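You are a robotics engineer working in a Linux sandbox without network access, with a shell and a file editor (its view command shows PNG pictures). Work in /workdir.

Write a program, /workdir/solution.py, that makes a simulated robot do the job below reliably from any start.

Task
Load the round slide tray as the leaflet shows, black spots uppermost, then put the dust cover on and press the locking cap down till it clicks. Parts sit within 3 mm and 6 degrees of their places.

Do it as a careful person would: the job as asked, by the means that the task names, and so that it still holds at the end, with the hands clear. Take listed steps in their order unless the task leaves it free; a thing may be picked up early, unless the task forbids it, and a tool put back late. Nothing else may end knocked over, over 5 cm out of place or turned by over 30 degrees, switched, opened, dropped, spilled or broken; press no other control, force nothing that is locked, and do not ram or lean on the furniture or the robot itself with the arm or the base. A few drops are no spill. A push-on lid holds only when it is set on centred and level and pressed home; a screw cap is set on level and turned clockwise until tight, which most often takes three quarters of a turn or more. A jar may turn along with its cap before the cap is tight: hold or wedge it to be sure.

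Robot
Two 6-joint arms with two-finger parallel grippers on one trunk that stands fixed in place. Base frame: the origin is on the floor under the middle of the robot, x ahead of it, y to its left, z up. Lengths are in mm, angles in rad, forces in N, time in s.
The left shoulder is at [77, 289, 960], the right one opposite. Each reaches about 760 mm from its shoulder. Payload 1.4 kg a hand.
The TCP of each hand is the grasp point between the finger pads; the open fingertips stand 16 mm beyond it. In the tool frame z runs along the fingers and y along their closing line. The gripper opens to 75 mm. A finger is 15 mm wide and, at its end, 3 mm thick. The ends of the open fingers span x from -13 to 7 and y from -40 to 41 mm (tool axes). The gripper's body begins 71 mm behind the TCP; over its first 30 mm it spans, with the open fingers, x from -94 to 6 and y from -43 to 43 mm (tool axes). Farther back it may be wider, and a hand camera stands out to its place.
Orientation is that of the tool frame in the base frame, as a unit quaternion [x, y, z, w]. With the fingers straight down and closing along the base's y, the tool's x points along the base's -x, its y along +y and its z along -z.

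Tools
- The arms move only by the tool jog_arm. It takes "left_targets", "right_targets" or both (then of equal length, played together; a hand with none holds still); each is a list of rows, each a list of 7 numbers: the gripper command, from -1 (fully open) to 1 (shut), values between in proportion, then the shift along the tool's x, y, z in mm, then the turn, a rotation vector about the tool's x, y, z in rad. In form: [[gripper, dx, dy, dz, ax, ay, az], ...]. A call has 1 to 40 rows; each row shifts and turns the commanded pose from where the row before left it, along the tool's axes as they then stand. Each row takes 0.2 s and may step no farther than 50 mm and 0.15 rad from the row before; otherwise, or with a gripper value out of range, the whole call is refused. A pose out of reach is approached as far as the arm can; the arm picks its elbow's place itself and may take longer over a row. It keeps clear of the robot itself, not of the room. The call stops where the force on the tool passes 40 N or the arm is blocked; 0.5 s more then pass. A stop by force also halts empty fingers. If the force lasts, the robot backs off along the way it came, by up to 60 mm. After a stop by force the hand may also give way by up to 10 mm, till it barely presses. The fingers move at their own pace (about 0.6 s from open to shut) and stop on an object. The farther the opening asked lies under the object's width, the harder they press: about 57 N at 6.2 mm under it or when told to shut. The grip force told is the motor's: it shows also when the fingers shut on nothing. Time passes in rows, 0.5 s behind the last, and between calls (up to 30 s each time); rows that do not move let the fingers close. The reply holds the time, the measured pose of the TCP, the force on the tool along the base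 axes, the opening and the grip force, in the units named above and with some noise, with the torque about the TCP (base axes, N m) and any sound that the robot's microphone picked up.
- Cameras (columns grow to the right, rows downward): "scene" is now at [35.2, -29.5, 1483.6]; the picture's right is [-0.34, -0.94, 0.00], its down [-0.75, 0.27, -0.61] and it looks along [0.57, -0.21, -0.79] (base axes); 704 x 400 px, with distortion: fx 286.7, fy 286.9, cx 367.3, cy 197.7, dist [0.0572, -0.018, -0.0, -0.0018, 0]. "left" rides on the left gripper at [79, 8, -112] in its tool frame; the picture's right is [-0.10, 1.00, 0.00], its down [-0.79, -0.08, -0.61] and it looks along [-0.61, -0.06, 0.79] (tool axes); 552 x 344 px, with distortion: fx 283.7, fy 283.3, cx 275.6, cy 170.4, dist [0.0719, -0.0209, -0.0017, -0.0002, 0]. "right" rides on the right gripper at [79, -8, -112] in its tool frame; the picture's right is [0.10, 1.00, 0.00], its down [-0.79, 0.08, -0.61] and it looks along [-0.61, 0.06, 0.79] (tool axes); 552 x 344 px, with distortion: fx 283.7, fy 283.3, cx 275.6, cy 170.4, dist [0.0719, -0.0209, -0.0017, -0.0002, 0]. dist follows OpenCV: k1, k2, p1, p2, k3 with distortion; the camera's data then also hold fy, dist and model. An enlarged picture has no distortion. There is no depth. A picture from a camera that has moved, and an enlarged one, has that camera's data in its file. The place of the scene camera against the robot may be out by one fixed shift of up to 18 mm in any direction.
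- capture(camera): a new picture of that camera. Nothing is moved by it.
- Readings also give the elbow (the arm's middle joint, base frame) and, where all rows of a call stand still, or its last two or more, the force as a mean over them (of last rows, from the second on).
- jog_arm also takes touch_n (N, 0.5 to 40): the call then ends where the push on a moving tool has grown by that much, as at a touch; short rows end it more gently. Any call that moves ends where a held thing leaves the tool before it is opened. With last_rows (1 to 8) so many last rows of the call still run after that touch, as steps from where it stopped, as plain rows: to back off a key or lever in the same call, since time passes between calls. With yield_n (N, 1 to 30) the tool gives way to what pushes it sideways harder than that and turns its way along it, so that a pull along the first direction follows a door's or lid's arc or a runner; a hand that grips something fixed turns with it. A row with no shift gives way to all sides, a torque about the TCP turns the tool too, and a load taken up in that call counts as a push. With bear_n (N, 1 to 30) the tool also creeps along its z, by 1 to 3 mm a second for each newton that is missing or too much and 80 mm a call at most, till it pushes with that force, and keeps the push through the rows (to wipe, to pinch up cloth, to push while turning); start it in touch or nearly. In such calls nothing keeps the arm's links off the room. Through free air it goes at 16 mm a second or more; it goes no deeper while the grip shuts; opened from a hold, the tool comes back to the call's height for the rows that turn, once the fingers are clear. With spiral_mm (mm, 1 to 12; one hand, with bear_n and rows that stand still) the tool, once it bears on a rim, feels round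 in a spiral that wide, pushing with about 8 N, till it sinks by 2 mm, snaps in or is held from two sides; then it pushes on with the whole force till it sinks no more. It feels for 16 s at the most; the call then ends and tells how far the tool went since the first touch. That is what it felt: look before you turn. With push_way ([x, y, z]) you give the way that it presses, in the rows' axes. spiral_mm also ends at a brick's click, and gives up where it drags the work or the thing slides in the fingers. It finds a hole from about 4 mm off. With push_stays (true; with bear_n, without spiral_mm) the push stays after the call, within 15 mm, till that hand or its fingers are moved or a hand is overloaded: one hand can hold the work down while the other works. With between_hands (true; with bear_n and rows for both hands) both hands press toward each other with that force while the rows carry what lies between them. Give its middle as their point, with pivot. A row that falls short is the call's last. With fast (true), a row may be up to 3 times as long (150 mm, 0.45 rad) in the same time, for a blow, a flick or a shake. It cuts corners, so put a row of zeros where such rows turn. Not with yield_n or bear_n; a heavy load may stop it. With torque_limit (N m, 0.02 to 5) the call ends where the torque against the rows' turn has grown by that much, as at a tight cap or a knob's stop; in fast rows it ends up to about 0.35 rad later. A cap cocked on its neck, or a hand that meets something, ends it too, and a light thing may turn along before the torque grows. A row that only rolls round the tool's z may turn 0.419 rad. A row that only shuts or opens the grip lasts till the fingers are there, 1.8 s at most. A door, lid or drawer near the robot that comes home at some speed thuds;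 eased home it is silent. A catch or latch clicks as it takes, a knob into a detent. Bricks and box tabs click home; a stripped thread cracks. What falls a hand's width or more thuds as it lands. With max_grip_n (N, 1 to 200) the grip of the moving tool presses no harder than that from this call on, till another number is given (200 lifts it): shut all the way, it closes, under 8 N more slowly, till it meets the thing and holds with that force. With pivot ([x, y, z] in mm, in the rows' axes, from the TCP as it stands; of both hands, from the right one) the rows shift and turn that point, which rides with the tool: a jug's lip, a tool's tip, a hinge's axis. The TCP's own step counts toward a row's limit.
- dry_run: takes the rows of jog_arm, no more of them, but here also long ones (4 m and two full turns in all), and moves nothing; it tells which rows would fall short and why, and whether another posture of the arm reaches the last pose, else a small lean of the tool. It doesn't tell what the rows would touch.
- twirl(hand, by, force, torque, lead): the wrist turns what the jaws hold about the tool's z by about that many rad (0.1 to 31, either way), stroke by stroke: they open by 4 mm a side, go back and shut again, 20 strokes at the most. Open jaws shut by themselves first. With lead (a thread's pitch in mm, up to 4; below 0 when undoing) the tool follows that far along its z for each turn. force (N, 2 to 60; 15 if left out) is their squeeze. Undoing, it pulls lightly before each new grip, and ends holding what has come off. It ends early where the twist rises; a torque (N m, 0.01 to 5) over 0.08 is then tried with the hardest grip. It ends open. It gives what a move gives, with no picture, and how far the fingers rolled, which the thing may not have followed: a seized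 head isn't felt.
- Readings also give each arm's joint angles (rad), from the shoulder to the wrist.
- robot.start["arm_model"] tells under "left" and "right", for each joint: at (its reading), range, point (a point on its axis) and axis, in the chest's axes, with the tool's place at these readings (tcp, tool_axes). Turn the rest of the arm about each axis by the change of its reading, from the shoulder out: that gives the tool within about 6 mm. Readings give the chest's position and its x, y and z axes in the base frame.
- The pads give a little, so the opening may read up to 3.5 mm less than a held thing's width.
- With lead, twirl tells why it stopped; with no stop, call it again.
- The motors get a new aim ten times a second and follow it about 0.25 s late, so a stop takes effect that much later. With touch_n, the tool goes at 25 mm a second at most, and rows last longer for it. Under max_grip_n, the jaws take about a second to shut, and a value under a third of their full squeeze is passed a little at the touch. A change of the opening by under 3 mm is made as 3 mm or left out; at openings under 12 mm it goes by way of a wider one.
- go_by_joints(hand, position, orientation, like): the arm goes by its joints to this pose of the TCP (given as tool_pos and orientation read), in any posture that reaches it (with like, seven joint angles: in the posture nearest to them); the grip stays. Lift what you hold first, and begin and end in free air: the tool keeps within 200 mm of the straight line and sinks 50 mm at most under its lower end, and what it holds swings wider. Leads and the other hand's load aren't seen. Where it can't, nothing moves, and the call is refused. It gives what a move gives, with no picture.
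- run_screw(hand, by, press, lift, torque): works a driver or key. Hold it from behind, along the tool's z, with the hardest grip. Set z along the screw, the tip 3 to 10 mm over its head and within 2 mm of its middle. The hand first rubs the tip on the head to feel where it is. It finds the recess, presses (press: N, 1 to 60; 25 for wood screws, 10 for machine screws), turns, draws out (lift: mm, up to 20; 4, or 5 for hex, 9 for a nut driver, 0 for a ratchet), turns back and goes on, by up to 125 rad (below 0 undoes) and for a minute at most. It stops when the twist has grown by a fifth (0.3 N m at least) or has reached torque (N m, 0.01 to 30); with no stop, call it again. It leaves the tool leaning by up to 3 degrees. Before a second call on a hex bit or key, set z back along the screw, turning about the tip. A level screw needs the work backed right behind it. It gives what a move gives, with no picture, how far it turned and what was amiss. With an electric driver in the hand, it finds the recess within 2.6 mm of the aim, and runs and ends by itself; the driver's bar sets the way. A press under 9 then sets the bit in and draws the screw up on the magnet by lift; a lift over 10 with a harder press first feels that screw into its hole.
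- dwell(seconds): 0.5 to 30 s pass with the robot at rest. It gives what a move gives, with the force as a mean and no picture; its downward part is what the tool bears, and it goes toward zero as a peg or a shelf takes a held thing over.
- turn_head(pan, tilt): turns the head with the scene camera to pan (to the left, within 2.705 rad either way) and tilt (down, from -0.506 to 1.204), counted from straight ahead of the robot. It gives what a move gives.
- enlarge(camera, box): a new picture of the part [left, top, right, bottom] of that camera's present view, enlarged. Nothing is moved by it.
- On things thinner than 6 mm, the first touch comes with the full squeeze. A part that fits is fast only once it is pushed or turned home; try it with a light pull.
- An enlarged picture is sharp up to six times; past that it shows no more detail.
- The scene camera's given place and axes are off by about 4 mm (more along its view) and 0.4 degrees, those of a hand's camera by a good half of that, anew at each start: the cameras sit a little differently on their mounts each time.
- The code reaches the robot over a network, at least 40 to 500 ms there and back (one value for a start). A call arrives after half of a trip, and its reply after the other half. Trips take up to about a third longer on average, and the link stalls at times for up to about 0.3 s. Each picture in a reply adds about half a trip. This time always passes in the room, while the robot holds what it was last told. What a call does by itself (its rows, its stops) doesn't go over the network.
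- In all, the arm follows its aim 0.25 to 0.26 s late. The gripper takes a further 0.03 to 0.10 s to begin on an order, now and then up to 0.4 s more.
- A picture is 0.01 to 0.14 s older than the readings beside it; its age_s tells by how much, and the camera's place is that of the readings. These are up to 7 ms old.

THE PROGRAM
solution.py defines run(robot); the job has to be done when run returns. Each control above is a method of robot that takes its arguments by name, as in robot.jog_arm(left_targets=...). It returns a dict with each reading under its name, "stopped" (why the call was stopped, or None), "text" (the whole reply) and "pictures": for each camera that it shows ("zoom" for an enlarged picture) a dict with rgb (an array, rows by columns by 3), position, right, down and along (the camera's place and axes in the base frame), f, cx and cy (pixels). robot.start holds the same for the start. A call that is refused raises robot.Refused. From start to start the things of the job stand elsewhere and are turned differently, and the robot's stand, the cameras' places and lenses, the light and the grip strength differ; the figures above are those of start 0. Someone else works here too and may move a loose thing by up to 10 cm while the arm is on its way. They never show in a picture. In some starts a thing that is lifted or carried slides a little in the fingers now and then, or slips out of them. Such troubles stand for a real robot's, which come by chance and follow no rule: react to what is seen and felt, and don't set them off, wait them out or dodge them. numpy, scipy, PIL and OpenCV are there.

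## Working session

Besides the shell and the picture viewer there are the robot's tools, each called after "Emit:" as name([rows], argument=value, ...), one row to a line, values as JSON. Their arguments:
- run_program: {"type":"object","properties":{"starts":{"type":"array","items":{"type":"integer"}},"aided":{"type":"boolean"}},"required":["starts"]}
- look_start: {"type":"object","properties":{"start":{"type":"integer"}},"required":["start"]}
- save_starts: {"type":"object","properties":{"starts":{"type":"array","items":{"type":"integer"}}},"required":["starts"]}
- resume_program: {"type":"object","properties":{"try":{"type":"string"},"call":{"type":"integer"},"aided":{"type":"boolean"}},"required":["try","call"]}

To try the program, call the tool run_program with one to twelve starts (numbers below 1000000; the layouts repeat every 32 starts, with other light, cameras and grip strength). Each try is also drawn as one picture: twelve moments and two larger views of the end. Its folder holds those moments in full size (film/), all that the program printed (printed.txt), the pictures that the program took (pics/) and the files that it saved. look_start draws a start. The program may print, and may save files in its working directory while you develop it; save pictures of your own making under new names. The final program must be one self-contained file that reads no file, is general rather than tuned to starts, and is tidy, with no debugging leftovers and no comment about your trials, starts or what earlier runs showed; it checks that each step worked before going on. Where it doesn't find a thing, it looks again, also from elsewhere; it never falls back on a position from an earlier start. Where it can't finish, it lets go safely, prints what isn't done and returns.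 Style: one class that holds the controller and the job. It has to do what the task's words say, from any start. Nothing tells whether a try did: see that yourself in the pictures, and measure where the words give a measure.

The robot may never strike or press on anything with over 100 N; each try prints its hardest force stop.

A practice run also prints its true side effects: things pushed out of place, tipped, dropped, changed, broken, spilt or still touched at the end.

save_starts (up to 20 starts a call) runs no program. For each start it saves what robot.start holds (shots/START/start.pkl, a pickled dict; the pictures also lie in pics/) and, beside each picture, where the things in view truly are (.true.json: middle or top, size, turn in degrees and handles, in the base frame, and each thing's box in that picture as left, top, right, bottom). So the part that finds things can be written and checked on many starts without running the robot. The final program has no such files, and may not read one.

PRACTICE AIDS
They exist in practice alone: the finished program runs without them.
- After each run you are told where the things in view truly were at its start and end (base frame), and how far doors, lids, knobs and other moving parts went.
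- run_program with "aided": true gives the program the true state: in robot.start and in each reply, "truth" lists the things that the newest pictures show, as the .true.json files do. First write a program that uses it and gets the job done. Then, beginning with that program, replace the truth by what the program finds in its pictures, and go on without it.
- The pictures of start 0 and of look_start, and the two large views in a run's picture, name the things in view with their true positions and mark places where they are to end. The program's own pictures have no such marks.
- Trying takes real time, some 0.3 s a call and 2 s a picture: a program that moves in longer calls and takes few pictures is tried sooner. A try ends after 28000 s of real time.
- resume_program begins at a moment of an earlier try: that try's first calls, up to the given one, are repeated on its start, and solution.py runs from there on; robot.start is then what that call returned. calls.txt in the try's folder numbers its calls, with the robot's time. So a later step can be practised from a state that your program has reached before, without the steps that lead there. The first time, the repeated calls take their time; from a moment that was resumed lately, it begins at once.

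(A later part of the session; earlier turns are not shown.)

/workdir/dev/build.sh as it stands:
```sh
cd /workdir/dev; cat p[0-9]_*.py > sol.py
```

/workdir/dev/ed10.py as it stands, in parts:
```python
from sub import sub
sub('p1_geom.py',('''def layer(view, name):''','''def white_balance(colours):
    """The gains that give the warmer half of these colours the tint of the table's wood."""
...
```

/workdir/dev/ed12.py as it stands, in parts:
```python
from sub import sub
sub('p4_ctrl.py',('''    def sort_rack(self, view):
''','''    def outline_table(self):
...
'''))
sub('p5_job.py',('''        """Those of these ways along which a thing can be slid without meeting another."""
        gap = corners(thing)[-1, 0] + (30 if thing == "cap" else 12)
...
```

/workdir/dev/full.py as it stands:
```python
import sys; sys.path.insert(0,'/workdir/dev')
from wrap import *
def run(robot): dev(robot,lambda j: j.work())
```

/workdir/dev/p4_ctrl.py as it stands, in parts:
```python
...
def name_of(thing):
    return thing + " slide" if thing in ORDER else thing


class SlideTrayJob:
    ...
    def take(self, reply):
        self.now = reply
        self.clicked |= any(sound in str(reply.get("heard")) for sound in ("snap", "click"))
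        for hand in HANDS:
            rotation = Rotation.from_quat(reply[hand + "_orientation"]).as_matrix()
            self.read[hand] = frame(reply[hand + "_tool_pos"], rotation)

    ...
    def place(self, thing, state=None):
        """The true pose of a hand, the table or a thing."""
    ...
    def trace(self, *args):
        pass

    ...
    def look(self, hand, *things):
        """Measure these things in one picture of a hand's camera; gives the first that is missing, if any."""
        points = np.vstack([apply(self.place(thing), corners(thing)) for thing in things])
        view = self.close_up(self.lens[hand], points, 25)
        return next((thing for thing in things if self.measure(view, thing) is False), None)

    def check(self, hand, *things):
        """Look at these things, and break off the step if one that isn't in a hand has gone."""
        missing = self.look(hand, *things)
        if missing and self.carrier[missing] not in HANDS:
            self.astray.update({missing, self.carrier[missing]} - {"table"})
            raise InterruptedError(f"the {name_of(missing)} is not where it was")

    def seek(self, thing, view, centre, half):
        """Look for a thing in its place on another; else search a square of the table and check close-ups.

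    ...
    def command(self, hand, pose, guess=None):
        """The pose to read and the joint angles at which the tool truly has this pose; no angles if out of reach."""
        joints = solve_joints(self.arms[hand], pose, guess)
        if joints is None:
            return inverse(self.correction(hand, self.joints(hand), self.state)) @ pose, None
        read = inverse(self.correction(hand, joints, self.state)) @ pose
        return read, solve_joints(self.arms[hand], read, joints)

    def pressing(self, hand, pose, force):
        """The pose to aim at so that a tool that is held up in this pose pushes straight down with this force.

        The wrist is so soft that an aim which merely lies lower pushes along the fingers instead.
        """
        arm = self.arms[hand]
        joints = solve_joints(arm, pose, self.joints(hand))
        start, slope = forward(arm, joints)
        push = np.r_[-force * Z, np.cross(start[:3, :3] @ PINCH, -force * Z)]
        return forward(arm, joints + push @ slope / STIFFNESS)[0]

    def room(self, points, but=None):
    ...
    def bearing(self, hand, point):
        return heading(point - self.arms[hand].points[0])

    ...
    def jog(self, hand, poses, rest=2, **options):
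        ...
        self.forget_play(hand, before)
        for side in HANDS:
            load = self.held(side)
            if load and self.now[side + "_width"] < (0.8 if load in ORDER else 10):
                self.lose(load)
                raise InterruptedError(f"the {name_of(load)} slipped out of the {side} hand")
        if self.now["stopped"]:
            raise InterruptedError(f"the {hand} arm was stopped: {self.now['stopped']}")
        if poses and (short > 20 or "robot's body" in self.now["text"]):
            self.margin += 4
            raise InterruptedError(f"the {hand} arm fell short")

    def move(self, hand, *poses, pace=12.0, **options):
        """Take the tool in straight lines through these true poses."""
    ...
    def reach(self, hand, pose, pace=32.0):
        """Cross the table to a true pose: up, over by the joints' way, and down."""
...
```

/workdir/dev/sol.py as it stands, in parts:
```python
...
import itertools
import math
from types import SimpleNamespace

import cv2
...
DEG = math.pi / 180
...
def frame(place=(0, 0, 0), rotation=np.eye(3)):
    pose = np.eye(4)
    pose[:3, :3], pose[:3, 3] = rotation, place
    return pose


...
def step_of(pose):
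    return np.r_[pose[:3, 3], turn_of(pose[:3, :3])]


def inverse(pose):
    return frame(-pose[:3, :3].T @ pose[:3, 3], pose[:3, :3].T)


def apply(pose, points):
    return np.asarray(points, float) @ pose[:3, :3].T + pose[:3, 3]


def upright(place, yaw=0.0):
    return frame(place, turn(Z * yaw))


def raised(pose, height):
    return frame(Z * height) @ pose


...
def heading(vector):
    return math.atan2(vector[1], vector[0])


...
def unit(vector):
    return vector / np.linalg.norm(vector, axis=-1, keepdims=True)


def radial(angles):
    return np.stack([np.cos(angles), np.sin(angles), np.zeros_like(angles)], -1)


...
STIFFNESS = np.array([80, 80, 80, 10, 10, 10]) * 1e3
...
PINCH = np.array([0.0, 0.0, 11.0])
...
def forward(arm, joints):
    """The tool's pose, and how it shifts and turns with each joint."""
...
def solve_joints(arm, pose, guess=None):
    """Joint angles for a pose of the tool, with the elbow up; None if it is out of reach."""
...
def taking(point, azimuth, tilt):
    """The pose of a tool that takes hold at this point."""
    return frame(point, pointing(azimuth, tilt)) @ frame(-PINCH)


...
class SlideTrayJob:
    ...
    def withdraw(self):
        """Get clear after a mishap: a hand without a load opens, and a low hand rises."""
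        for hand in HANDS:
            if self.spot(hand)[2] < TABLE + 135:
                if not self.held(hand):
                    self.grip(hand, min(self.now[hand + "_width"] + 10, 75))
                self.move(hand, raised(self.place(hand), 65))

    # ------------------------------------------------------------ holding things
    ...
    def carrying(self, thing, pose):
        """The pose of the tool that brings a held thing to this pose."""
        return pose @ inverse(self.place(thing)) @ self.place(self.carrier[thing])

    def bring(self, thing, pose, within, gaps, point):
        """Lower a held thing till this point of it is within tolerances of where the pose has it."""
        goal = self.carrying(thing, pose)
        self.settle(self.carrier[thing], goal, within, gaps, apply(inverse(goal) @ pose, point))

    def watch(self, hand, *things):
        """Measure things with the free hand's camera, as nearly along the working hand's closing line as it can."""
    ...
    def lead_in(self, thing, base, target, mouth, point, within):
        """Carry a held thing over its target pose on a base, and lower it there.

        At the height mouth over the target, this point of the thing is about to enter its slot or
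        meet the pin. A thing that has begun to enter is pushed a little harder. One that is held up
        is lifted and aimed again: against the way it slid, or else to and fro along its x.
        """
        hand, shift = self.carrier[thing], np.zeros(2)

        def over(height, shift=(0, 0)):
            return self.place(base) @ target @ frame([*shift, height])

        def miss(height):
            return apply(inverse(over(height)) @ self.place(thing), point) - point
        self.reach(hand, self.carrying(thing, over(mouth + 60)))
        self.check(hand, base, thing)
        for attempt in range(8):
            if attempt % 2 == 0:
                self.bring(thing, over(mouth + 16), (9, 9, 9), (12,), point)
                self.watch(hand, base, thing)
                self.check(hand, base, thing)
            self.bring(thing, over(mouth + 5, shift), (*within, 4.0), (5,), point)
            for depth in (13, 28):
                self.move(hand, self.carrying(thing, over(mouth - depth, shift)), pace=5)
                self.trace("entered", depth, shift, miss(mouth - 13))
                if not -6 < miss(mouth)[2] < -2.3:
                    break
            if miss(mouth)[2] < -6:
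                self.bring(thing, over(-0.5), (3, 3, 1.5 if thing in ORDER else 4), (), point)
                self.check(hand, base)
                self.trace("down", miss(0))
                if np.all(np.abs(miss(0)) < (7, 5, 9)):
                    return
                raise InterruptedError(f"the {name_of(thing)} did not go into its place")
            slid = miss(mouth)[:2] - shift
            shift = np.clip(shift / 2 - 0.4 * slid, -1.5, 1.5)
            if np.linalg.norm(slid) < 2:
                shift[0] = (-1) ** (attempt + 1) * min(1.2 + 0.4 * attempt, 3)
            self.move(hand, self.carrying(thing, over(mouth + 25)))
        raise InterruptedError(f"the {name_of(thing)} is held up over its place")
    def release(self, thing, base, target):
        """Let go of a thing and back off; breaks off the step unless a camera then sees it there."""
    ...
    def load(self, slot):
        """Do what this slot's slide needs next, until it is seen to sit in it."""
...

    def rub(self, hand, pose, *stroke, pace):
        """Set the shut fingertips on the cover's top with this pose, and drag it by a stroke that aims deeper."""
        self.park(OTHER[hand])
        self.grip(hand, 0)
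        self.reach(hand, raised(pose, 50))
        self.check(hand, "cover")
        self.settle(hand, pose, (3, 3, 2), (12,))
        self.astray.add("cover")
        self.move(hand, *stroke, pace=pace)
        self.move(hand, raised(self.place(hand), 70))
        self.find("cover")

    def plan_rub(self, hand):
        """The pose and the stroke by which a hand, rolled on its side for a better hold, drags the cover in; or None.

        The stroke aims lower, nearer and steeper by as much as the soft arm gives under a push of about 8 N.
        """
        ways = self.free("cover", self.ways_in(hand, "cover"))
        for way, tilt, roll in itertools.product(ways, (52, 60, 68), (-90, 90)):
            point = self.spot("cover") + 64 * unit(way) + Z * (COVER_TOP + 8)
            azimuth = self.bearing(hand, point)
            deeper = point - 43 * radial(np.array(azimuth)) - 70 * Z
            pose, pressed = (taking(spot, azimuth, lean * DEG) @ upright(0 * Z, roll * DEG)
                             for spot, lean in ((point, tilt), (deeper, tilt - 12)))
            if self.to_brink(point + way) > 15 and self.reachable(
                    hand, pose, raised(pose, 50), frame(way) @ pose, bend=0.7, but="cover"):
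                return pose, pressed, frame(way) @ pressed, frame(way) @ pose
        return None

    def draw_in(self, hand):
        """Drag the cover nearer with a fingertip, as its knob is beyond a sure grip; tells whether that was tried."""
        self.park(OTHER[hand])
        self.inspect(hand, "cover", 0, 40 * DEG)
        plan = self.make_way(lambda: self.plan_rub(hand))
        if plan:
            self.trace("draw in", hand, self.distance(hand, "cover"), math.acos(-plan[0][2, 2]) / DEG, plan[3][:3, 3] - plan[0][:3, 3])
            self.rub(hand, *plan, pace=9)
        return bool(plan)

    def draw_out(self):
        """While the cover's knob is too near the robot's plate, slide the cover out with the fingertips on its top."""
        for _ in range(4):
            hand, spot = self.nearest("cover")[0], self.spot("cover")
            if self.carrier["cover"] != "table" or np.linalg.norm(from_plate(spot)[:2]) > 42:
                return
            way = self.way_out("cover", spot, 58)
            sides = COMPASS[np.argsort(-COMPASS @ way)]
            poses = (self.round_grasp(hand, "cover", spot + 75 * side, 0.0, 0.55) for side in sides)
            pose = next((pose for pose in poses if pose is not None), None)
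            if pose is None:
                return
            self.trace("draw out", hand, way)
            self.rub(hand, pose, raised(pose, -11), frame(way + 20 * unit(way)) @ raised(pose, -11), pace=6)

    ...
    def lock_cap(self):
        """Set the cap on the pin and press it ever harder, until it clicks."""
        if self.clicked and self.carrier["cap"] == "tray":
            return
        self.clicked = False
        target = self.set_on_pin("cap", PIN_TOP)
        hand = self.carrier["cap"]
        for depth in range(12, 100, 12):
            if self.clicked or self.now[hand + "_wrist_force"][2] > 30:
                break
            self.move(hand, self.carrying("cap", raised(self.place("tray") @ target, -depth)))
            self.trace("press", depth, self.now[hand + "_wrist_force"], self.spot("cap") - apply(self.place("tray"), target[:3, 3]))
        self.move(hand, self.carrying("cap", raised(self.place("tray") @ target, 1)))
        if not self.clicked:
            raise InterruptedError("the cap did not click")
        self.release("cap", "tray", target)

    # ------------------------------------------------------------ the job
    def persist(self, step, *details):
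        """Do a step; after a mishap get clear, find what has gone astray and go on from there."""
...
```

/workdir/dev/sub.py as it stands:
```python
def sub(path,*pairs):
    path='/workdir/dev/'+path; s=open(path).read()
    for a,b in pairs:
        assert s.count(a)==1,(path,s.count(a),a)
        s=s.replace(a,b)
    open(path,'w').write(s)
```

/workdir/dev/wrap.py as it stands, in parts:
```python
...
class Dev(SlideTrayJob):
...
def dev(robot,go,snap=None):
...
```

```bash
cd /workdir/dev; grep -E "plan (blue|yel|red|whi|gre|ora|pur|pin)|MARK" ../runs/071_start256/trace.txt | head -40; cat > mini.py <<'E'
import sys; sys.path.insert(0,'/workdir/dev')
from wrap import *
_lead=Dev.lead_in
SHIFTS=[(2.5,0),(-2.5,0),(0,1.6),(0,-1.6),(2,1.4),(-2,-1.4),(3.5,0),(-3.5,0)]
VAR={'A':((13,0),(4,3),(4,5.5)),'B':((4,1.5),(4,3),(4,5)),'C':((13,0),(28,0))}
def lead_in(self,thing,base,target,mouth,point,within):
    hand=self.carrier[thing]
    def over(height, shift=(0, 0)): return self.place(base) @ target @ frame([*shift, height])
    def miss(height): return apply(inverse(over(height)) @ self.place(thing), point) - point
    self.verbose=False
    for k,(shift,var) in enumerate(itertools.product(SHIFTS,VAR)):
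        self.reach(hand, self.carrying(thing, over(mouth + 50)))
        self.bring(thing, over(mouth + 16), (9, 9, 9), (12,), point)
        if k%3==0:
            self.watch(hand, base, thing)
        self.check(hand, base, thing)
        self.bring(thing, over(mouth + 5, shift), (*within, 4.0), (5,), point)
        out=[miss(mouth+5)]; r0=inverse(self.place(hand))@self.place(thing)
        for depth,f in VAR[var]:
            self.move(hand, self.pressing(hand,self.carrying(thing, over(mouth - depth, shift)),f), pace=5)
            out.append(miss(mouth))
            if not -6<out[-1][2]<-1.3: break
        self.move(hand, self.carrying(thing, over(miss(0)[2])), self.carrying(thing, over(mouth + 25)))
        self.check(hand, base, thing)
        print('TRIAL',var,shift,*out,'rot',round(step_of(inverse(r0)@inverse(self.place(hand))@self.place(thing))[4]/DEG,1))
    return _lead(self,thing,base,target,mouth,point,within)
Dev.lead_in=lead_in
def go(j):
    j.persist(j.load,SLOT)
E
cat > ../solution.py <<'E'
import sys; sys.path.insert(0,'/workdir/dev')
import mini; from mini import *
mini.SLOT=2
def run(robot): dev(robot,go,'/workdir/runs/071_start256/snap_113_slot2.pkl')
E
```

```text
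[22] t=49.4 MARK mishap
[56] t=96.8 MARK slot0
[56] t=96.8 plan blue right 30.0 0.0 None
[86] t=137.3 MARK slot1
[86] t=137.3 plan yellow right 30.0 0.0 None
[113] t=178.8 MARK slot2
[113] t=178.8 plan red right 40.0 0.0 None
[139] t=217.8 MARK slot3
[139] t=217.8 plan white right 30.0 90.65 None
[159] t=250.2 plan white right 30.0 0.0 None
[188] t=289.5 MARK slot4
[188] t=289.5 plan green right 30.0 0.0 None
[214] t=328.8 MARK slot5
[214] t=328.8 plan orange right 35.0 0.0 None
[240] t=368.9 MARK slot6
[240] t=368.9 plan purple right 30.0 91.77 None
[260] t=401.9 plan purple right 30.0 0.0 None
[285] t=436.9 MARK slot7
[285] t=436.9 plan pink right 30.0 0.0 None
[311] t=477.1 MARK cover
[406] t=644.0 MARK cap
```

Emit:
resume_program(try="071_start256", call=113)

```text
start 256: the program ran to its end; ended at 489 s after 275 calls; force stops 0; side effects: none; picture: runs/077_start256/film.png
truly, at the start (base frame, mm): round slide tray middle [635.0, -96.0, 784.0], turned -56.0 degrees; blue slide middle [429.0, 7.0, 771.0], turned -60.0 degrees; yellow slide middle [375.0, 101.0, 771.0], turned -60.0 degrees; red slide middle [465.0, -55.0, 771.0], turned -60.0 degrees; white slide middle [339.0, 163.0, 771.0], turned -60.0 degrees; green slide middle [393.0, 69.0, 771.0], turned -60.0 degrees; orange slide middle [447.0, -24.0, 771.0], turned -60.0 degrees; purple slide middle [357.0, 132.0, 771.0], turned -60.0 degrees; pink slide middle [411.0, 38.0, 771.0], turned -60.0 degrees; dust cover middle [799.0, -282.0, 757.0], turned 28.0 degrees; locking cap middle [533.0, -191.0, 750.0], turned 95.0 degrees; slide sorter middle [402.0, 54.0, 751.0], turned -60.0 degrees; slide leaflet middle [570.0, 330.0, 873.0], turned -51.0 degrees; front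 cover middle [145.0, 470.0, 756.0], turned -45.0 degrees
truly, at the end (base frame, mm): round slide tray middle [647.0, -148.0, 784.0], turned -56.0 degrees; blue slide middle [600.0, -179.0, 771.0], turned -56.0 degrees; yellow slide middle [590.0, -152.0, 771.0], turned -86.0 degrees; red slide middle [596.0, -122.0, 771.0], turned -116.0 degrees; white slide middle [339.0, 163.0, 771.0], turned -60.0 degrees; green slide middle [393.0, 69.0, 771.0], turned -60.0 degrees; orange slide middle [447.0, -24.0, 771.0], turned -60.0 degrees; purple slide middle [357.0, 132.0, 771.0], turned -60.0 degrees; pink slide middle [411.0, 38.0, 771.0], turned -60.0 degrees; dust cover middle [799.0, -282.0, 757.0], turned 28.0 degrees; locking cap middle [533.0, -191.0, 750.0], turned 95.0 degrees; slide sorter middle [402.0, 54.0, 751.0], turned -60.0 degrees; slide leaflet middle [570.0, 330.0, 873.0], turned -51.0 degrees
```

```bash
cd /workdir/runs/077_start256; grep -E "TRIAL|entered|MISHAP|press|down|plan|Error" trace.txt | cut -c1-200 | tail -70
```

```text
[113] t=178.9 plan red right 40.0 0.0 None
TRIAL A (2.5, 0) [3.2 0.4 0.2] [ 8.7  5.8 -0.2] rot 0.0
TRIAL B (2.5, 0) [3.  0.7 0.7] [-1.1 -0.3 -8.9] rot -0.0
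TRIAL C (2.5, 0) [ 2.6  0.2 -2.5] [ 2.3  2.2 -2. ] [ 2.7  3.2 -2.4] rot -0.0
TRIAL A (-2.5, 0) [-3.4 -0.4 -1.8] [ -1.8   0.5 -12.7] rot -0.0
TRIAL B (-2.5, 0) [-3.2 -0.6 -1. ] [-3.6  0.4 -0.5] rot -0.0
TRIAL C (-2.5, 0) [-2.6 -0.1 -1.9] [-1.   0.6 -8.6] rot -0.0
TRIAL A (0, 1.6) [0.1 1.7 0.3] [ -0.6  -0.1 -13.1] rot -0.0
TRIAL B (0, 1.6) [ 0.   1.6 -0.4] [-1.6  0.6 -8.5] rot 0.0
TRIAL C (0, 1.6) [0.1 1.3 0. ] [-0.3  0.7 -9.9] rot -0.0
TRIAL A (0, -1.6) [ 0.3 -0.9  1.2] [  0.2  -0.8 -11.4] rot -0.0
TRIAL B (0, -1.6) [ 0.7 -2.1 -0.7] [-0.9 -0.9 -6.6] rot -0.0
TRIAL C (0, -1.6) [ 0.6 -2.1 -0. ] [  0.7  -0.8 -11.2] rot 0.0
TRIAL A (2, 1.4) [1.9 1.7 0.6] [ 1.7  3.3 -2.7] [ 1.   3.6 -2.8] [ 0.6  3.5 -3.4] rot -0.0
TRIAL B (2, 1.4) [2.7 2.1 0.1] [-0.9 -0.3 -8.9] rot -0.0
TRIAL C (2, 1.4) [ 2.5  1.1 -0.1] [7.6 6.  0. ] rot 0.0
TRIAL A (-2, -1.4) [-2.2 -2.   0.7] [-0.8  0.4 -8.7] rot -0.0
TRIAL B (-2, -1.4) [-2.4 -1.7 -2.5] [-2.8 -2.6 -0.3] rot -0.0
TRIAL C (-2, -1.4) [-2.1 -1.4 -0.4] [-0.9  0.4 -4.9] [ -0.6   0.7 -20.7] rot -0.0
TRIAL A (3.5, 0) [ 3.2 -0.2  0.2] [9.  5.5 0. ] rot 0.0
TRIAL B (3.5, 0) [2.6 0.1 0.8] [  0.1  -1.3 -10.9] rot -0.0
TRIAL C (3.5, 0) [ 4.4 -0.2 -1.2] [9.4 5.8 0.3] rot -0.0
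TRIAL A (-3.5, 0) [-4.   0.2 -0.7] [-0.6  4.6 -2.2] [-1.2  4.4 -2.4] [-1.8  4.  -3.3] rot -0.0
TRIAL B (-3.5, 0) [-3.8  0.6  1.7] [-5.2 -0.9 -0.5] rot -0.0
TRIAL C (-3.5, 0) [-3.3  0.2  1. ] [ -1.3   0.9 -10.4] rot -0.0
[378] t=480.8 entered 13 [0. 0.] [-0.  -0.2 -1.1]
[380] t=482.0 down [ 1.4  0.1 -0.5]
```

```bash
cd /workdir/runs/071_start230; awk '/MARK cap/{f=1} f' trace.txt | cut -c1-200 | tail -32; grep -l "pop" ../*/trace.txt
```

```text
#105 left tray n=113 share=0.86 [-1.2 -0.3 -1.4] [-0.  -0.1  0. ]
#105 left cap n=30 share=1.00 [ 2.  -0.2  0.3] [0.3 0.3 0. ]
#106 right tray n=57 share=0.84 [ 1.4 -0.5 -0.3] [-0.   0.1 -0.4]
#106 right cap n=49 share=0.94 [ 0.   0.  -0.1] [-0.1 -1.   0. ]
    settle 5 [ 0.6 -0.2  1.3] [ 0.  -0.1  0.1]
    settle 0 [ 0.3 -0.4 -0.9] [ 0.1 -0.3  0.2]
[401] t=696.3 entered 13 [0. 0.] [ 1.6 -0.3  9.9]
[402] t=698.1 entered 28 [0. 0.] [3.6 0.2 6.1]
    settle 0 [-2.4  0.4 -6. ] [-0.   0.6  0.1]
    settle 0 [-2.2  0.4 -2.2] [-0.2  0.3  0.2]
#107 right tray n=67 share=0.91 [-0.  -0.7 -0.7] [-0.   0.1 -0.1]
[405] t=700.6 down [ 2.7 -0.1  2. ]
[406] t=702.6 press 12 [-2.1, -0.2, 5.2] [1.9 0.6 1.1]
[407] t=704.0 press 24 [-3.1, -1.4, 9.2] [2.1 1.3 0.6]
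[408] t=705.3 press 36 [-7.5, -3.7, 12.8] [ 2.7  0.  -0.2]
[409] t=706.6 press 48 [-9.9, -3.3, 15.6] [ 2.7  0.6 -1.1]
[410] t=708.0 press 60 [-11.9, -5.1, 19.0] [ 2.8  1.3 -1.7]
[411] t=709.3 press 72 [-15.5, -5.9, 21.9] [ 3.6  2.  -3.8]
   TEXT 412 heard: snap
[412] t=710.7 press 84 [-11.1, -4.4, 15.4] [31.6 13.2 -8.1]
   TEXT 413 heard: pop
#108 right tray n=96 share=0.90 [ 8.8 -8.6 -0.2] [0.1 0.  0.6]
    surprise 0 158
#108 right cap n=46 share=0.88 [-0.2  0.1  0.8] [ 0.1 -0.1 -0. ]
#109 left tray n=108 share=0.85 [-0.4 -0.3 -0.4] [-0.  -0.   0.4]
#109 left cap n=52 share=1.00 [-0.4 -0.1 -0.1] [ 0.2  0.1 -0. ]
[417] t=716.7 released cap [-0.3  0.1  0.8  0.1 -0.1 -0. ]
The tray is loaded, covered and locked.
left off [-0.8 -0.4  0.2 -1.1 -2.2 -1. ] gain% [ 0.1  0.3  0.2  0.3  0.3 -0.1] foot [-2.5  0.4  0.6] mount [ 1.5 -1.4 -2.4] [-0.1  0.2  0.1]
right off [ 0.8 -0.2 -0.1 -1.   2.1 -0.6] gain% [-0.3  0.5  0.5  0.7 -0.4 -0.3] foot [-3.5 -5.4  0.5] mount [ 2.3 -1.5 -3.2] [ 0.   0.1 -0. ]
scene [15.7  3.   1.6] table [-1.1]
cpu 34.008531085 clock 732.2 calls 421 pics 110
../071_start230/trace.txt
```

```bash
cd /workdir/dev; python3 - <<'E'
from sub import sub
sub('p4_ctrl.py',('''    def pressing(self, hand, pose, force):
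        """The pose to aim at so that a tool that is held up in this pose pushes straight down with this force.

        The wrist is so soft that an aim which merely lies lower pushes along the fingers instead.
        """
        arm = self.arms[hand]
        joints = solve_joints(arm, pose, self.joints(hand))
        start, slope = forward(arm, joints)
        push = np.r_[-force * Z, np.cross(start[:3, :3] @ PINCH, -force * Z)]
        return forward(arm, joints + push @ slope / STIFFNESS)[0]
''','''    def pressing(self, hand, pose, force):
        """The pose to aim at so that the tool, held up in a pose near its present one, pushes down with this force.

        The wrist is so soft that an aim which merely lies lower pushes along the fingers instead.
        """
        arm, joints = self.arms[hand], self.joints(hand)
        tool, slope = forward(arm, joints)
        return pose @ inverse(tool) @ forward(arm, joints - force * slope[2] / STIFFNESS)[0]
'''),
('''        self.clicked |= any(sound in str(reply.get("heard")) for sound in ("snap", "click"))
''','''        for sound in re.findall("snap|click|pop", str(reply.get("heard"))):
            self.clicked = sound != "pop"
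'''),
('''        """Look at these things, and break off the step if one that isn't in a hand has gone."""
        missing = self.look(hand, *things)
''','''        """Look at these things; break off the step if one that isn't in a hand has gone, or the first has moved far."""
        before = self.spot(things[0])
        missing = self.look(hand, *things)
'''),
('''            raise InterruptedError(f"the {name_of(missing)} is not where it was")
''','''            raise InterruptedError(f"the {name_of(missing)} is not where it was")
        if np.linalg.norm(self.spot(things[0]) - before) > 30:
            raise InterruptedError(f"the {things[0]} was moved")
'''),
('''        if poses and (short > 20 or "robot's body" in self.now["text"]):
            self.margin += 4
''','''        guarded = "robot's body" in self.now["text"]
        if poses and (short > 20 or guarded):
            self.margin += 4 * guarded
'''))
sub('p1_geom.py',('import math\n','import math\nimport re\n'))
sub('p5_job.py',('''        """Get clear after a mishap: a hand without a load opens, and a low hand rises."""''',
'''        """Get clear after a mishap: a low hand opens unless it has a load, rises, and comes in if it is far out."""'''),
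('''                self.move(hand, raised(self.place(hand), 65))
''','''                pose = raised(self.place(hand), 65)
                inward = 50 if self.command(hand, pose)[1] is None else 0
                self.move(hand, frame(-inward * radial(np.array(self.bearing(hand, pose[:3, 3])))) @ pose)
'''),
('''        meet the pin. A thing that has begun to enter is pushed a little harder. One that is held up
        is lifted and aimed again: against the way it slid, or else to and fro along its x.''',
'''        meet the pin. A thing that rests on the bevel there is pressed straight down. One that is held
        up is lifted and aimed again: against the way it slid, or else to and fro along its x.'''),
('''            for depth in (13, 28):
                self.move(hand, self.carrying(thing, over(mouth - depth, shift)), pace=5)
                self.trace("entered", depth, shift, miss(mouth - 13))
                if not -6 < miss(mouth)[2] < -2.3:
''','''            for depth, force in ((13, 0), (4, 3), (4, 5.5)):
                self.move(hand, self.pressing(hand, self.carrying(thing, over(mouth - depth, shift)), force), pace=5)
                self.trace("entered", int(force) or depth, shift, miss(mouth - 13))
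                if not -6 < miss(mouth)[2] < -1.3:
'''),
('''                if np.all(np.abs(miss(0)) < (7, 5, 9)):''','''                if np.all(np.abs(miss(0)) < (7, 5, 20 if thing == "cover" else 9)):'''),
('''    def rub(self, hand, pose, *stroke, pace):
        """Set the shut fingertips on the cover's top with this pose, and drag it by a stroke that aims deeper."""''',
'''    def rub(self, hand, pose, way, force):
        """Set the shut fingertips on the cover's top with this pose, bear on it with a force and drag it this way."""'''),
('''        self.move(hand, *stroke, pace=pace)
''','''        pressed = self.pressing(hand, raised(pose, -3), force)
        self.move(hand, pressed, frame(way) @ pressed, frame(way) @ pose, pace=9)
'''),
('''        """The pose and the stroke by which a hand, rolled on its side for a better hold, drags the cover in; or None.

        The stroke aims lower, nearer and steeper by as much as the soft arm gives under a push of about 8 N.
        """
''','''        """The pose and the way by which a hand, rolled on its side for a better hold, drags the cover in; or None."""
'''),
('''            azimuth = self.bearing(hand, point)
            deeper = point - 43 * radial(np.array(azimuth)) - 70 * Z
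            pose, pressed = (taking(spot, azimuth, lean * DEG) @ upright(0 * Z, roll * DEG)
                             for spot, lean in ((point, tilt), (deeper, tilt - 12)))
''','''            pose = taking(point, self.bearing(hand, point), tilt * DEG) @ upright(0 * Z, roll * DEG)
'''),
('''                return pose, pressed, frame(way) @ pressed, frame(way) @ pose
''','''                return pose, way
'''),
('''math.acos(-plan[0][2, 2]) / DEG, plan[3][:3, 3] - plan[0][:3, 3])
            self.rub(hand, *plan, pace=9)''','''math.acos(-plan[0][2, 2]) / DEG, plan[1])
            self.rub(hand, *plan, 7)'''),
('''            self.rub(hand, pose, raised(pose, -11), frame(way + 20 * unit(way)) @ raised(pose, -11), pace=6)''',
'''            self.rub(hand, pose, way + 20 * unit(way), 5)'''),
('''        for depth in range(12, 100, 12):
            if self.clicked or self.now[hand + "_wrist_force"][2] > 30:''','''        for depth in range(12, 61, 12):
            if self.clicked or self.now[hand + "_wrist_force"][2] > 25:'''),
('''        self.move(hand, self.carrying("cap", raised(self.place("tray") @ target, 1)))
        if not self.clicked:
            raise InterruptedError("the cap did not click")
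        self.release("cap", "tray", target)
''','''        self.move(hand, raised(self.place(hand), 2))
        self.release("cap", "tray", target)
        if not self.clicked:
            raise InterruptedError("the cap did not click")
'''))
E
sh build.sh; cat > t61.py <<'E'
from sol import *
import pickle
np.set_printoptions(precision=1,suppress=True,linewidth=200)
s=pickle.load(open('/workdir/runs/071_start256/snap_311_cover.pkl','rb')); arm=s['arms']['right']
for pt,tilt,roll,f in (((735,-284,766),52,-90,7),((735,-284,766),52,-90,6.5),((270,-330,768),0,0,5),((240,-200,768),0,0,5)):
    pose=taking(np.array(pt,float),heading(np.array(pt)-arm.points[0]),tilt*DEG)@upright(0*Z,roll*DEG); q=solve_joints(arm,pose); tool,slope=forward(arm,q)
    p=forward(arm,q-f*slope[2]/STIFFNESS)[0]; print(apply(p,PINCH)-apply(pose,PINCH),math.acos(-p[2,2])/DEG-tilt)
E
python3 t61.py; grep -h -A6 "draw out" ../runs/071_start335/trace.txt
```

```text
[-47.   -0.8 -73.2] -12.693844457559067
[-43.3  -0.7 -68.3] -11.786661265649435
[-0.1  0.  -4.1] 0.15170803389629403
[-0. -0. -4.] 0.17981601259378796
[316] t=554.8 draw out right [34.6 20.   0. ]
#91 right cover n=39 share=0.85 [-1.4 -5.8  1. ] [-0.1  0.  -6.2]
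    settle 12 [ 1.2 -2.3 -1.3] [0.5 0.2 0.1]
    settle 0 [ 0.5 -0.6 -0.1] [ 0.   0.2 -0.2]
[324] t=578.1 find cover
#93 scene cover n=58 share=0.97 [-11.    2.    0.3] [-0.1  0.   0.3]
[328] t=582.9 plan cover right -5.0
```

```bash
cd /workdir/dev; python3 - <<'E'
from sub import sub
sub('p5_job.py',('''    def rub(self, hand, pose, way, force):
        """Set the shut fingertips on the cover's top with this pose, bear on it with a force and drag it this way."""''',
'''    def rub(self, hand, pose, way):
        """From this pose just over the cover, bear on its top with the shut fingertips and drag it this way."""'''),
('self.pressing(hand, raised(pose, -3), force)','self.pressing(hand, raised(pose, -5), 6.5)'),
('self.rub(hand, *plan, 7)','self.rub(hand, *plan)'),('way + 20 * unit(way), 5)','way + 20 * unit(way))'))
E
sh build.sh; cp full.py ../solution.py
```

```text
(no output)
```

Emit:
run_program(starts=[192,288,320,230,352,358,367,354])

```text
start 192: the program ran to its end; ended at 698 s after 397 calls; force stops 0; side effects: none; picture: runs/078_start192/film.png
truly, at the start (base frame, mm): round slide tray middle [635.0, -96.0, 784.0], turned -56.0 degrees; blue slide middle [429.0, 7.0, 771.0], turned -60.0 degrees; yellow slide middle [375.0, 101.0, 771.0], turned -60.0 degrees; red slide middle [465.0, -55.0, 771.0], turned -60.0 degrees; white slide middle [339.0, 163.0, 771.0], turned -60.0 degrees; green slide middle [393.0, 69.0, 771.0], turned -60.0 degrees; orange slide middle [447.0, -24.0, 771.0], turned -60.0 degrees; purple slide middle [357.0, 132.0, 771.0], turned -60.0 degrees; pink slide middle [411.0, 38.0, 771.0], turned -60.0 degrees; dust cover middle [799.0, -282.0, 757.0], turned 28.0 degrees; locking cap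 middle [533.0, -191.0, 750.0], turned 95.0 degrees; slide sorter middle [402.0, 54.0, 751.0], turned -60.0 degrees; slide leaflet middle [570.0, 330.0, 873.0], turned -51.0 degrees; front cover middle [145.0, 470.0, 756.0], turned -45.0 degrees
truly, at the end (base frame, mm): round slide tray middle [635.0, -99.0, 784.0], turned 130.0 degrees; blue slide middle [678.0, -62.0, 771.0], turned 131.0 degrees; yellow slide middle [691.0, -88.0, 771.0], turned 101.0 degrees; red slide middle [689.0, -118.0, 771.0], turned 71.0 degrees; white slide middle [671.0, -142.0, 771.0], turned 40.0 degrees; green slide middle [645.0, -154.0, 771.0], turned 10.0 degrees; orange slide middle [616.0, -152.0, 771.0], turned -20.0 degrees; purple slide middle [591.0, -136.0, 771.0], turned -50.0 degrees; pink slide middle [579.0, -109.0, 771.0], turned -80.0 degrees; dust cover middle [635.0, -99.0, 799.0], turned 45.0 degrees; locking cap middle [635.0, -99.0, 827.0], turned 101.0 degrees; blue ticket pad middle [206.0, 532.0, 758.0], turned -45.0 degrees; front cover middle [145.0, 470.0, 756.0], turned -45.0 degrees; ribbed board middle [85.0, 530.0, 747.0], turned -45.0 degrees; box leaflet middle [220.0, 750.0, 873.0], turned 135.0 degrees

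start 288: the program ran to its end; ended at 638 s after 423 calls; force stops 0; side effects: none; picture: runs/078_start288/film.png
truly, at the start (base frame, mm): round slide tray middle [635.0, -96.0, 784.0], turned -56.0 degrees; blue slide middle [429.0, 7.0, 771.0], turned -60.0 degrees; yellow slide middle [375.0, 101.0, 771.0], turned -60.0 degrees; red slide middle [465.0, -55.0, 771.0], turned -60.0 degrees; white slide middle [339.0, 163.0, 771.0], turned -60.0 degrees; green slide middle [393.0, 69.0, 771.0], turned -60.0 degrees; orange slide middle [447.0, -24.0, 771.0], turned -60.0 degrees; purple slide middle [357.0, 132.0, 771.0], turned -60.0 degrees; pink slide middle [411.0, 38.0, 771.0], turned -60.0 degrees; dust cover middle [799.0, -282.0, 757.0], turned 28.0 degrees; locking cap middle [533.0, -191.0, 750.0], turned 95.0 degrees; slide sorter middle [402.0, 54.0, 751.0], turned -60.0 degrees; slide leaflet middle [570.0, 330.0, 873.0], turned -51.0 degrees; front cover middle [145.0, 470.0, 756.0], turned -45.0 degrees; blue ticket pad middle [206.0, 532.0, 758.0], turned -45.0 degrees
truly, at the end (base frame, mm): round slide tray middle [634.0, -101.0, 784.0], turned 126.0 degrees; blue slide middle [680.0, -68.0, 771.0], turned 126.0 degrees; yellow slide middle [691.0, -95.0, 771.0], turned 96.0 degrees; red slide middle [686.0, -125.0, 771.0], turned 66.0 degrees; white slide middle [668.0, -148.0, 771.0], turned 36.0 degrees; green slide middle [640.0, -158.0, 771.0], turned 5.0 degrees; orange slide middle [611.0, -153.0, 771.0], turned -24.0 degrees; purple slide middle [588.0, -134.0, 771.0], turned -54.0 degrees; pink slide middle [578.0, -107.0, 771.0], turned -85.0 degrees; dust cover middle [635.0, -101.0, 799.0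], turned 43.0 degrees; locking cap middle [634.0, -101.0, 827.0], turned 100.0 degrees; blue ticket pad middle [206.0, 532.0, 758.0], turned -45.0 degrees; front cover middle [145.0, 470.0, 756.0], turned -45.0 degrees; ribbed board middle [85.0, 530.0, 747.0], turned -45.0 degrees; box leaflet middle [220.0, 750.0, 873.0], turned 135.0 degrees

start 320: the program ran to its end; ended at 738 s after 395 calls; force stops 0; side effects: none; picture: runs/078_start320/film.png
truly, at the start (base frame, mm): round slide tray middle [635.0, -96.0, 784.0], turned -56.0 degrees; blue slide middle [429.0, 7.0, 771.0], turned -60.0 degrees; yellow slide middle [375.0, 101.0, 771.0], turned -60.0 degrees; red slide middle [465.0, -55.0, 771.0], turned -60.0 degrees; white slide middle [339.0, 163.0, 771.0], turned -60.0 degrees; green slide middle [393.0, 69.0, 771.0], turned -60.0 degrees; orange slide middle [447.0, -24.0, 771.0], turned -60.0 degrees; purple slide middle [357.0, 132.0, 771.0], turned -60.0 degrees; pink slide middle [411.0, 38.0, 771.0], turned -60.0 degrees; dust cover middle [799.0, -282.0, 757.0], turned 28.0 degrees; locking cap middle [533.0, -191.0, 750.0], turned 95.0 degrees; blue ticket pad middle [206.0, 532.0, 758.0], turned -45.0 degrees; front cover middle [145.0, 470.0, 756.0], turned -45.0 degrees; slide sorter middle [402.0, 54.0, 751.0], turned -60.0 degrees; ribbed board middle [85.0, 530.0, 747.0], turned -45.0 degrees; box leaflet middle [220.0, 750.0, 873.0], turned 135.0 degrees
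truly, at the end (base frame, mm): round slide tray middle [632.0, -100.0, 784.0], turned 115.0 degrees; blue slide middle [684.0, -76.0, 771.0], turned 116.0 degrees; yellow slide middle [688.0, -105.0, 771.0], turned 86.0 degrees; red slide middle [679.0, -133.0, 771.0], turned 55.0 degrees; white slide middle [656.0, -152.0, 771.0], turned 25.0 degrees; green slide middle [627.0, -157.0, 771.0], turned -5.0 degrees; orange slide middle [599.0, -147.0, 771.0], turned -35.0 degrees; purple slide middle [581.0, -124.0, 771.0], turned -65.0 degrees; pink slide middle [576.0, -95.0, 771.0], turned -95.0 degrees; dust cover middle [632.0, -100.0, 799.0], turned 45.0 degrees; locking cap middle [632.0, -100.0, 827.0], turned 101.0 degrees; blue ticket pad middle [206.0, 532.0, 758.0], turned -45.0 degrees; front cover middle [145.0, 470.0, 756.0], turned -45.0 degrees; ribbed board middle [85.0, 530.0, 747.0], turned -45.0 degrees; box leaflet middle [220.0, 750.0, 873.0], turned 135.0 degrees

start 230: the program ran to its end; ended at 679 s after 389 calls; force stops 0; side effects: none; picture: runs/078_start230/film.png
truly, at the start (base frame, mm): round slide tray middle [620.0, -76.0, 784.0], turned -60.0 degrees; blue slide middle [453.0, 91.0, 771.0], turned -50.0 degrees; yellow slide middle [383.0, 174.0, 771.0], turned -50.0 degrees; red slide middle [499.0, 36.0, 771.0], turned -50.0 degrees; white slide middle [336.0, 229.0, 771.0], turned -50.0 degrees; green slide middle [406.0, 146.0, 771.0], turned -50.0 degrees; orange slide middle [476.0, 64.0, 771.0], turned -50.0 degrees; purple slide middle [360.0, 201.0, 771.0], turned -50.0 degrees; pink slide middle [429.0, 119.0, 771.0], turned -50.0 degrees; dust cover middle [795.0, -302.0, 757.0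], turned 2.0 degrees; locking cap middle [538.0, -207.0, 750.0], turned -89.0 degrees; slide sorter middle [418.0, 133.0, 751.0], turned -50.0 degrees; slide leaflet middle [555.0, 335.0, 873.0], turned -42.0 degrees
truly, at the end (base frame, mm): round slide tray middle [620.0, -83.0, 784.0], turned 152.0 degrees; blue slide middle [646.0, -33.0, 771.0], turned 152.0 degrees; yellow slide middle [667.0, -53.0, 771.0], turned 123.0 degrees; red slide middle [676.0, -80.0, 771.0], turned 92.0 degrees; white slide middle [670.0, -109.0, 771.0], turned 62.0 degrees; green slide middle [650.0, -131.0, 771.0], turned 32.0 degrees; orange slide middle [622.0, -140.0, 771.0], turned 3.0 degrees; purple slide middle [594.0, -134.0, 771.0], turned -28.0 degrees; pink slide middle [572.0, -114.0, 771.0], turned -57.0 degrees; dust cover middle [620.0, -83.0, 799.0], turned 16.0 degrees; locking cap middle [620.0, -83.0, 827.0], turned -79.0 degrees; blue ticket pad middle [136.0, 532.0, 758.0], turned -45.0 degrees; box leaflet middle [149.0, 750.0, 873.0], turned 135.0 degrees; ribbed board middle [14.0, 530.0, 747.0], turned -45.0 degrees; slide leaflet middle [555.0, 335.0, 873.0], turned -42.0 degrees

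start 352: the program ran to its end; ended at 655 s after 420 calls; force stops 0; side effects: none; picture: runs/078_start352/film.png
truly, at the start (base frame, mm): round slide tray middle [635.0, -96.0, 784.0], turned -56.0 degrees; blue slide middle [429.0, 7.0, 771.0], turned -60.0 degrees; yellow slide middle [375.0, 101.0, 771.0], turned -60.0 degrees; red slide middle [465.0, -55.0, 771.0], turned -60.0 degrees; white slide middle [339.0, 163.0, 771.0], turned -60.0 degrees; green slide middle [393.0, 69.0, 771.0], turned -60.0 degrees; orange slide middle [447.0, -24.0, 771.0], turned -60.0 degrees; purple slide middle [357.0, 132.0, 771.0], turned -60.0 degrees; pink slide middle [411.0, 38.0, 771.0], turned -60.0 degrees; dust cover middle [799.0, -282.0, 757.0], turned 28.0 degrees; locking cap middle [533.0, -191.0, 750.0], turned 95.0 degrees; slide sorter middle [402.0, 54.0, 751.0], turned -60.0 degrees; slide leaflet middle [570.0, 330.0, 873.0], turned -51.0 degrees; front cover middle [145.0, 470.0, 756.0], turned -45.0 degrees
truly, at the end (base frame, mm): round slide tray middle [636.0, -107.0, 784.0], turned 95.0 degrees; blue slide middle [692.0, -102.0, 771.0], turned 95.0 degrees; yellow slide middle [688.0, -131.0, 771.0], turned 65.0 degrees; red slide middle [669.0, -154.0, 771.0], turned 35.0 degrees; white slide middle [641.0, -165.0, 771.0], turned 5.0 degrees; green slide middle [612.0, -159.0, 771.0], turned -25.0 degrees; orange slide middle [589.0, -140.0, 771.0], turned -55.0 degrees; purple slide middle [580.0, -112.0, 771.0], turned -85.0 degrees; pink slide middle [584.0, -83.0, 771.0], turned -115.0 degrees; dust cover middle [636.0, -107.0, 799.0], turned 45.0 degrees; locking cap middle [636.0, -107.0, 827.0],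 turned 100.0 degrees; blue ticket pad middle [206.0, 532.0, 758.0], turned -45.0 degrees; front cover middle [145.0, 470.0, 756.0], turned -45.0 degrees; ribbed board middle [85.0, 530.0, 747.0], turned -45.0 degrees; box leaflet middle [220.0, 750.0, 873.0], turned 135.0 degrees

start 358: the program ran to its end; ended at 606 s after 390 calls; force stops 0; side effects: none; picture: runs/078_start358/film.png
truly, at the start (base frame, mm): round slide tray middle [620.0, -76.0, 784.0], turned -60.0 degrees; blue slide middle [453.0, 91.0, 771.0], turned -50.0 degrees; yellow slide middle [383.0, 174.0, 771.0], turned -50.0 degrees; red slide middle [499.0, 36.0, 771.0], turned -50.0 degrees; white slide middle [336.0, 229.0, 771.0], turned -50.0 degrees; green slide middle [406.0, 146.0, 771.0], turned -50.0 degrees; orange slide middle [476.0, 64.0, 771.0], turned -50.0 degrees; purple slide middle [360.0, 201.0, 771.0], turned -50.0 degrees; pink slide middle [429.0, 119.0, 771.0], turned -50.0 degrees; dust cover middle [795.0, -302.0, 757.0], turned 2.0 degrees; locking cap middle [538.0, -207.0, 750.0], turned -89.0 degrees; slide sorter middle [418.0, 133.0, 751.0], turned -50.0 degrees; slide leaflet middle [555.0, 335.0, 873.0], turned -42.0 degrees
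truly, at the end (base frame, mm): round slide tray middle [620.0, -81.0, 784.0], turned 140.0 degrees; blue slide middle [656.0, -37.0, 771.0], turned 141.0 degrees; yellow slide middle [673.0, -61.0, 771.0], turned 110.0 degrees; red slide middle [676.0, -90.0, 771.0], turned 81.0 degrees; white slide middle [664.0, -116.0, 771.0], turned 51.0 degrees; green slide middle [639.0, -134.0, 771.0], turned 20.0 degrees; orange slide middle [611.0, -136.0, 771.0], turned -9.0 degrees; purple slide middle [583.0, -125.0, 771.0], turned -40.0 degrees; pink slide middle [567.0, -100.0, 771.0], turned -69.0 degrees; dust cover middle [619.0, -81.0, 799.0], turned 20.0 degrees; locking cap middle [620.0, -81.0, 827.0], turned -79.0 degrees; blue ticket pad middle [136.0, 532.0, 758.0], turned -45.0 degrees; box leaflet middle [149.0, 750.0, 873.0], turned 135.0 degrees; ribbed board middle [14.0, 530.0, 747.0], turned -45.0 degrees; slide leaflet middle [555.0, 335.0, 873.0], turned -42.0 degrees

start 367: the program ran to its end; ended at 755 s after 385 calls; force stops 0; side effects: none; picture: runs/078_start367/film.png
truly, at the start (base frame, mm): round slide tray middle [430.0, -194.0, 784.0], turned -112.0 degrees; blue slide middle [519.0, 61.0, 771.0], turned -153.0 degrees; yellow slide middle [615.0, 111.0, 771.0], turned -153.0 degrees; red slide middle [455.0, 28.0, 771.0], turned -153.0 degrees; white slide middle [678.0, 144.0, 771.0], turned -153.0 degrees; green slide middle [583.0, 95.0, 771.0], turned -153.0 degrees; orange slide middle [487.0, 45.0, 771.0], turned -153.0 degrees; purple slide middle [646.0, 128.0, 771.0], turned -153.0 degrees; pink slide middle [551.0, 78.0, 771.0], turned -153.0 degrees; dust cover middle [184.0, -435.0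, 757.0], turned -61.0 degrees; locking cap middle [249.0, -286.0, 750.0], turned 90.0 degrees; type leaflet middle [468.0, -503.0, 873.0], turned 45.0 degrees; slide sorter middle [567.0, 86.0, 751.0], turned -153.0 degrees
truly, at the end (base frame, mm): round slide tray middle [427.0, -196.0, 784.0], turned 65.0 degrees; blue slide middle [479.0, -219.0, 771.0], turned 65.0 degrees; yellow slide middle [460.0, -242.0, 771.0], turned 35.0 degrees; red slide middle [432.0, -252.0, 771.0], turned 6.0 degrees; white slide middle [403.0, -249.0, 771.0], turned -25.0 degrees; green slide middle [380.0, -229.0, 771.0], turned -55.0 degrees; orange slide middle [371.0, -201.0, 771.0], turned -84.0 degrees; purple slide middle [374.0, -172.0, 771.0], turned -115.0 degrees; pink slide middle [394.0, -150.0, 771.0], turned -144.0 degrees; dust cover middle [427.0, -196.0, 799.0], turned -67.0 degrees; locking cap middle [427.0, -196.0, 827.0], turned 42.0 degrees; type leaflet middle [468.0, -504.0, 873.0], turned 45.0 degrees

start 354: the program ran to its end; ended at 543 s after 362 calls; force stops 0; side effects: none; picture: runs/078_start354/film.png
truly, at the start (base frame, mm): round slide tray middle [512.0, -29.0, 784.0], turned -136.0 degrees; blue slide middle [523.0, 234.0, 771.0], turned -110.0 degrees; yellow slide middle [560.0, 336.0, 771.0], turned -110.0 degrees; red slide middle [499.0, 166.0, 771.0], turned -110.0 degrees; white slide middle [585.0, 403.0, 771.0], turned -110.0 degrees; green slide middle [548.0, 302.0, 771.0], turned -110.0 degrees; orange slide middle [511.0, 200.0, 771.0], turned -110.0 degrees; purple slide middle [572.0, 370.0, 771.0], turned -110.0 degrees; pink slide middle [536.0, 268.0, 771.0], turned -110.0 degrees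; dust cover middle [553.0, -307.0, 757.0], turned -74.0 degrees; locking cap middle [398.0, -245.0, 750.0], turned 12.0 degrees; black divider middle [444.0, 730.0, 756.0], turned -90.0 degrees; slide sorter middle [542.0, 285.0, 751.0], turned -110.0 degrees; front cover middle [535.0, 730.0, 756.0], turned -90.0 degrees
truly, at the end (base frame, mm): round slide tray middle [509.0, -33.0, 784.0], turned 51.0 degrees; blue slide middle [553.0, -68.0, 771.0], turned 51.0 degrees; yellow slide middle [529.0, -85.0, 771.0], turned 21.0 degrees; red slide middle [501.0, -88.0, 771.0], turned -9.0 degrees; white slide middle [474.0, -77.0, 771.0], turned -39.0 degrees; green slide middle [456.0, -53.0, 771.0], turned -69.0 degrees; orange slide middle [452.0, -24.0, 771.0], turned -99.0 degrees; purple slide middle [464.0, 3.0, 771.0], turned -129.0 degrees; pink slide middle [488.0, 20.0, 771.0], turned -159.0 degrees; dust cover middle [509.0, -33.0, 799.0], turned -42.0 degrees; locking cap middle [509.0, -33.0, 827.0], turned 34.0 degrees
```

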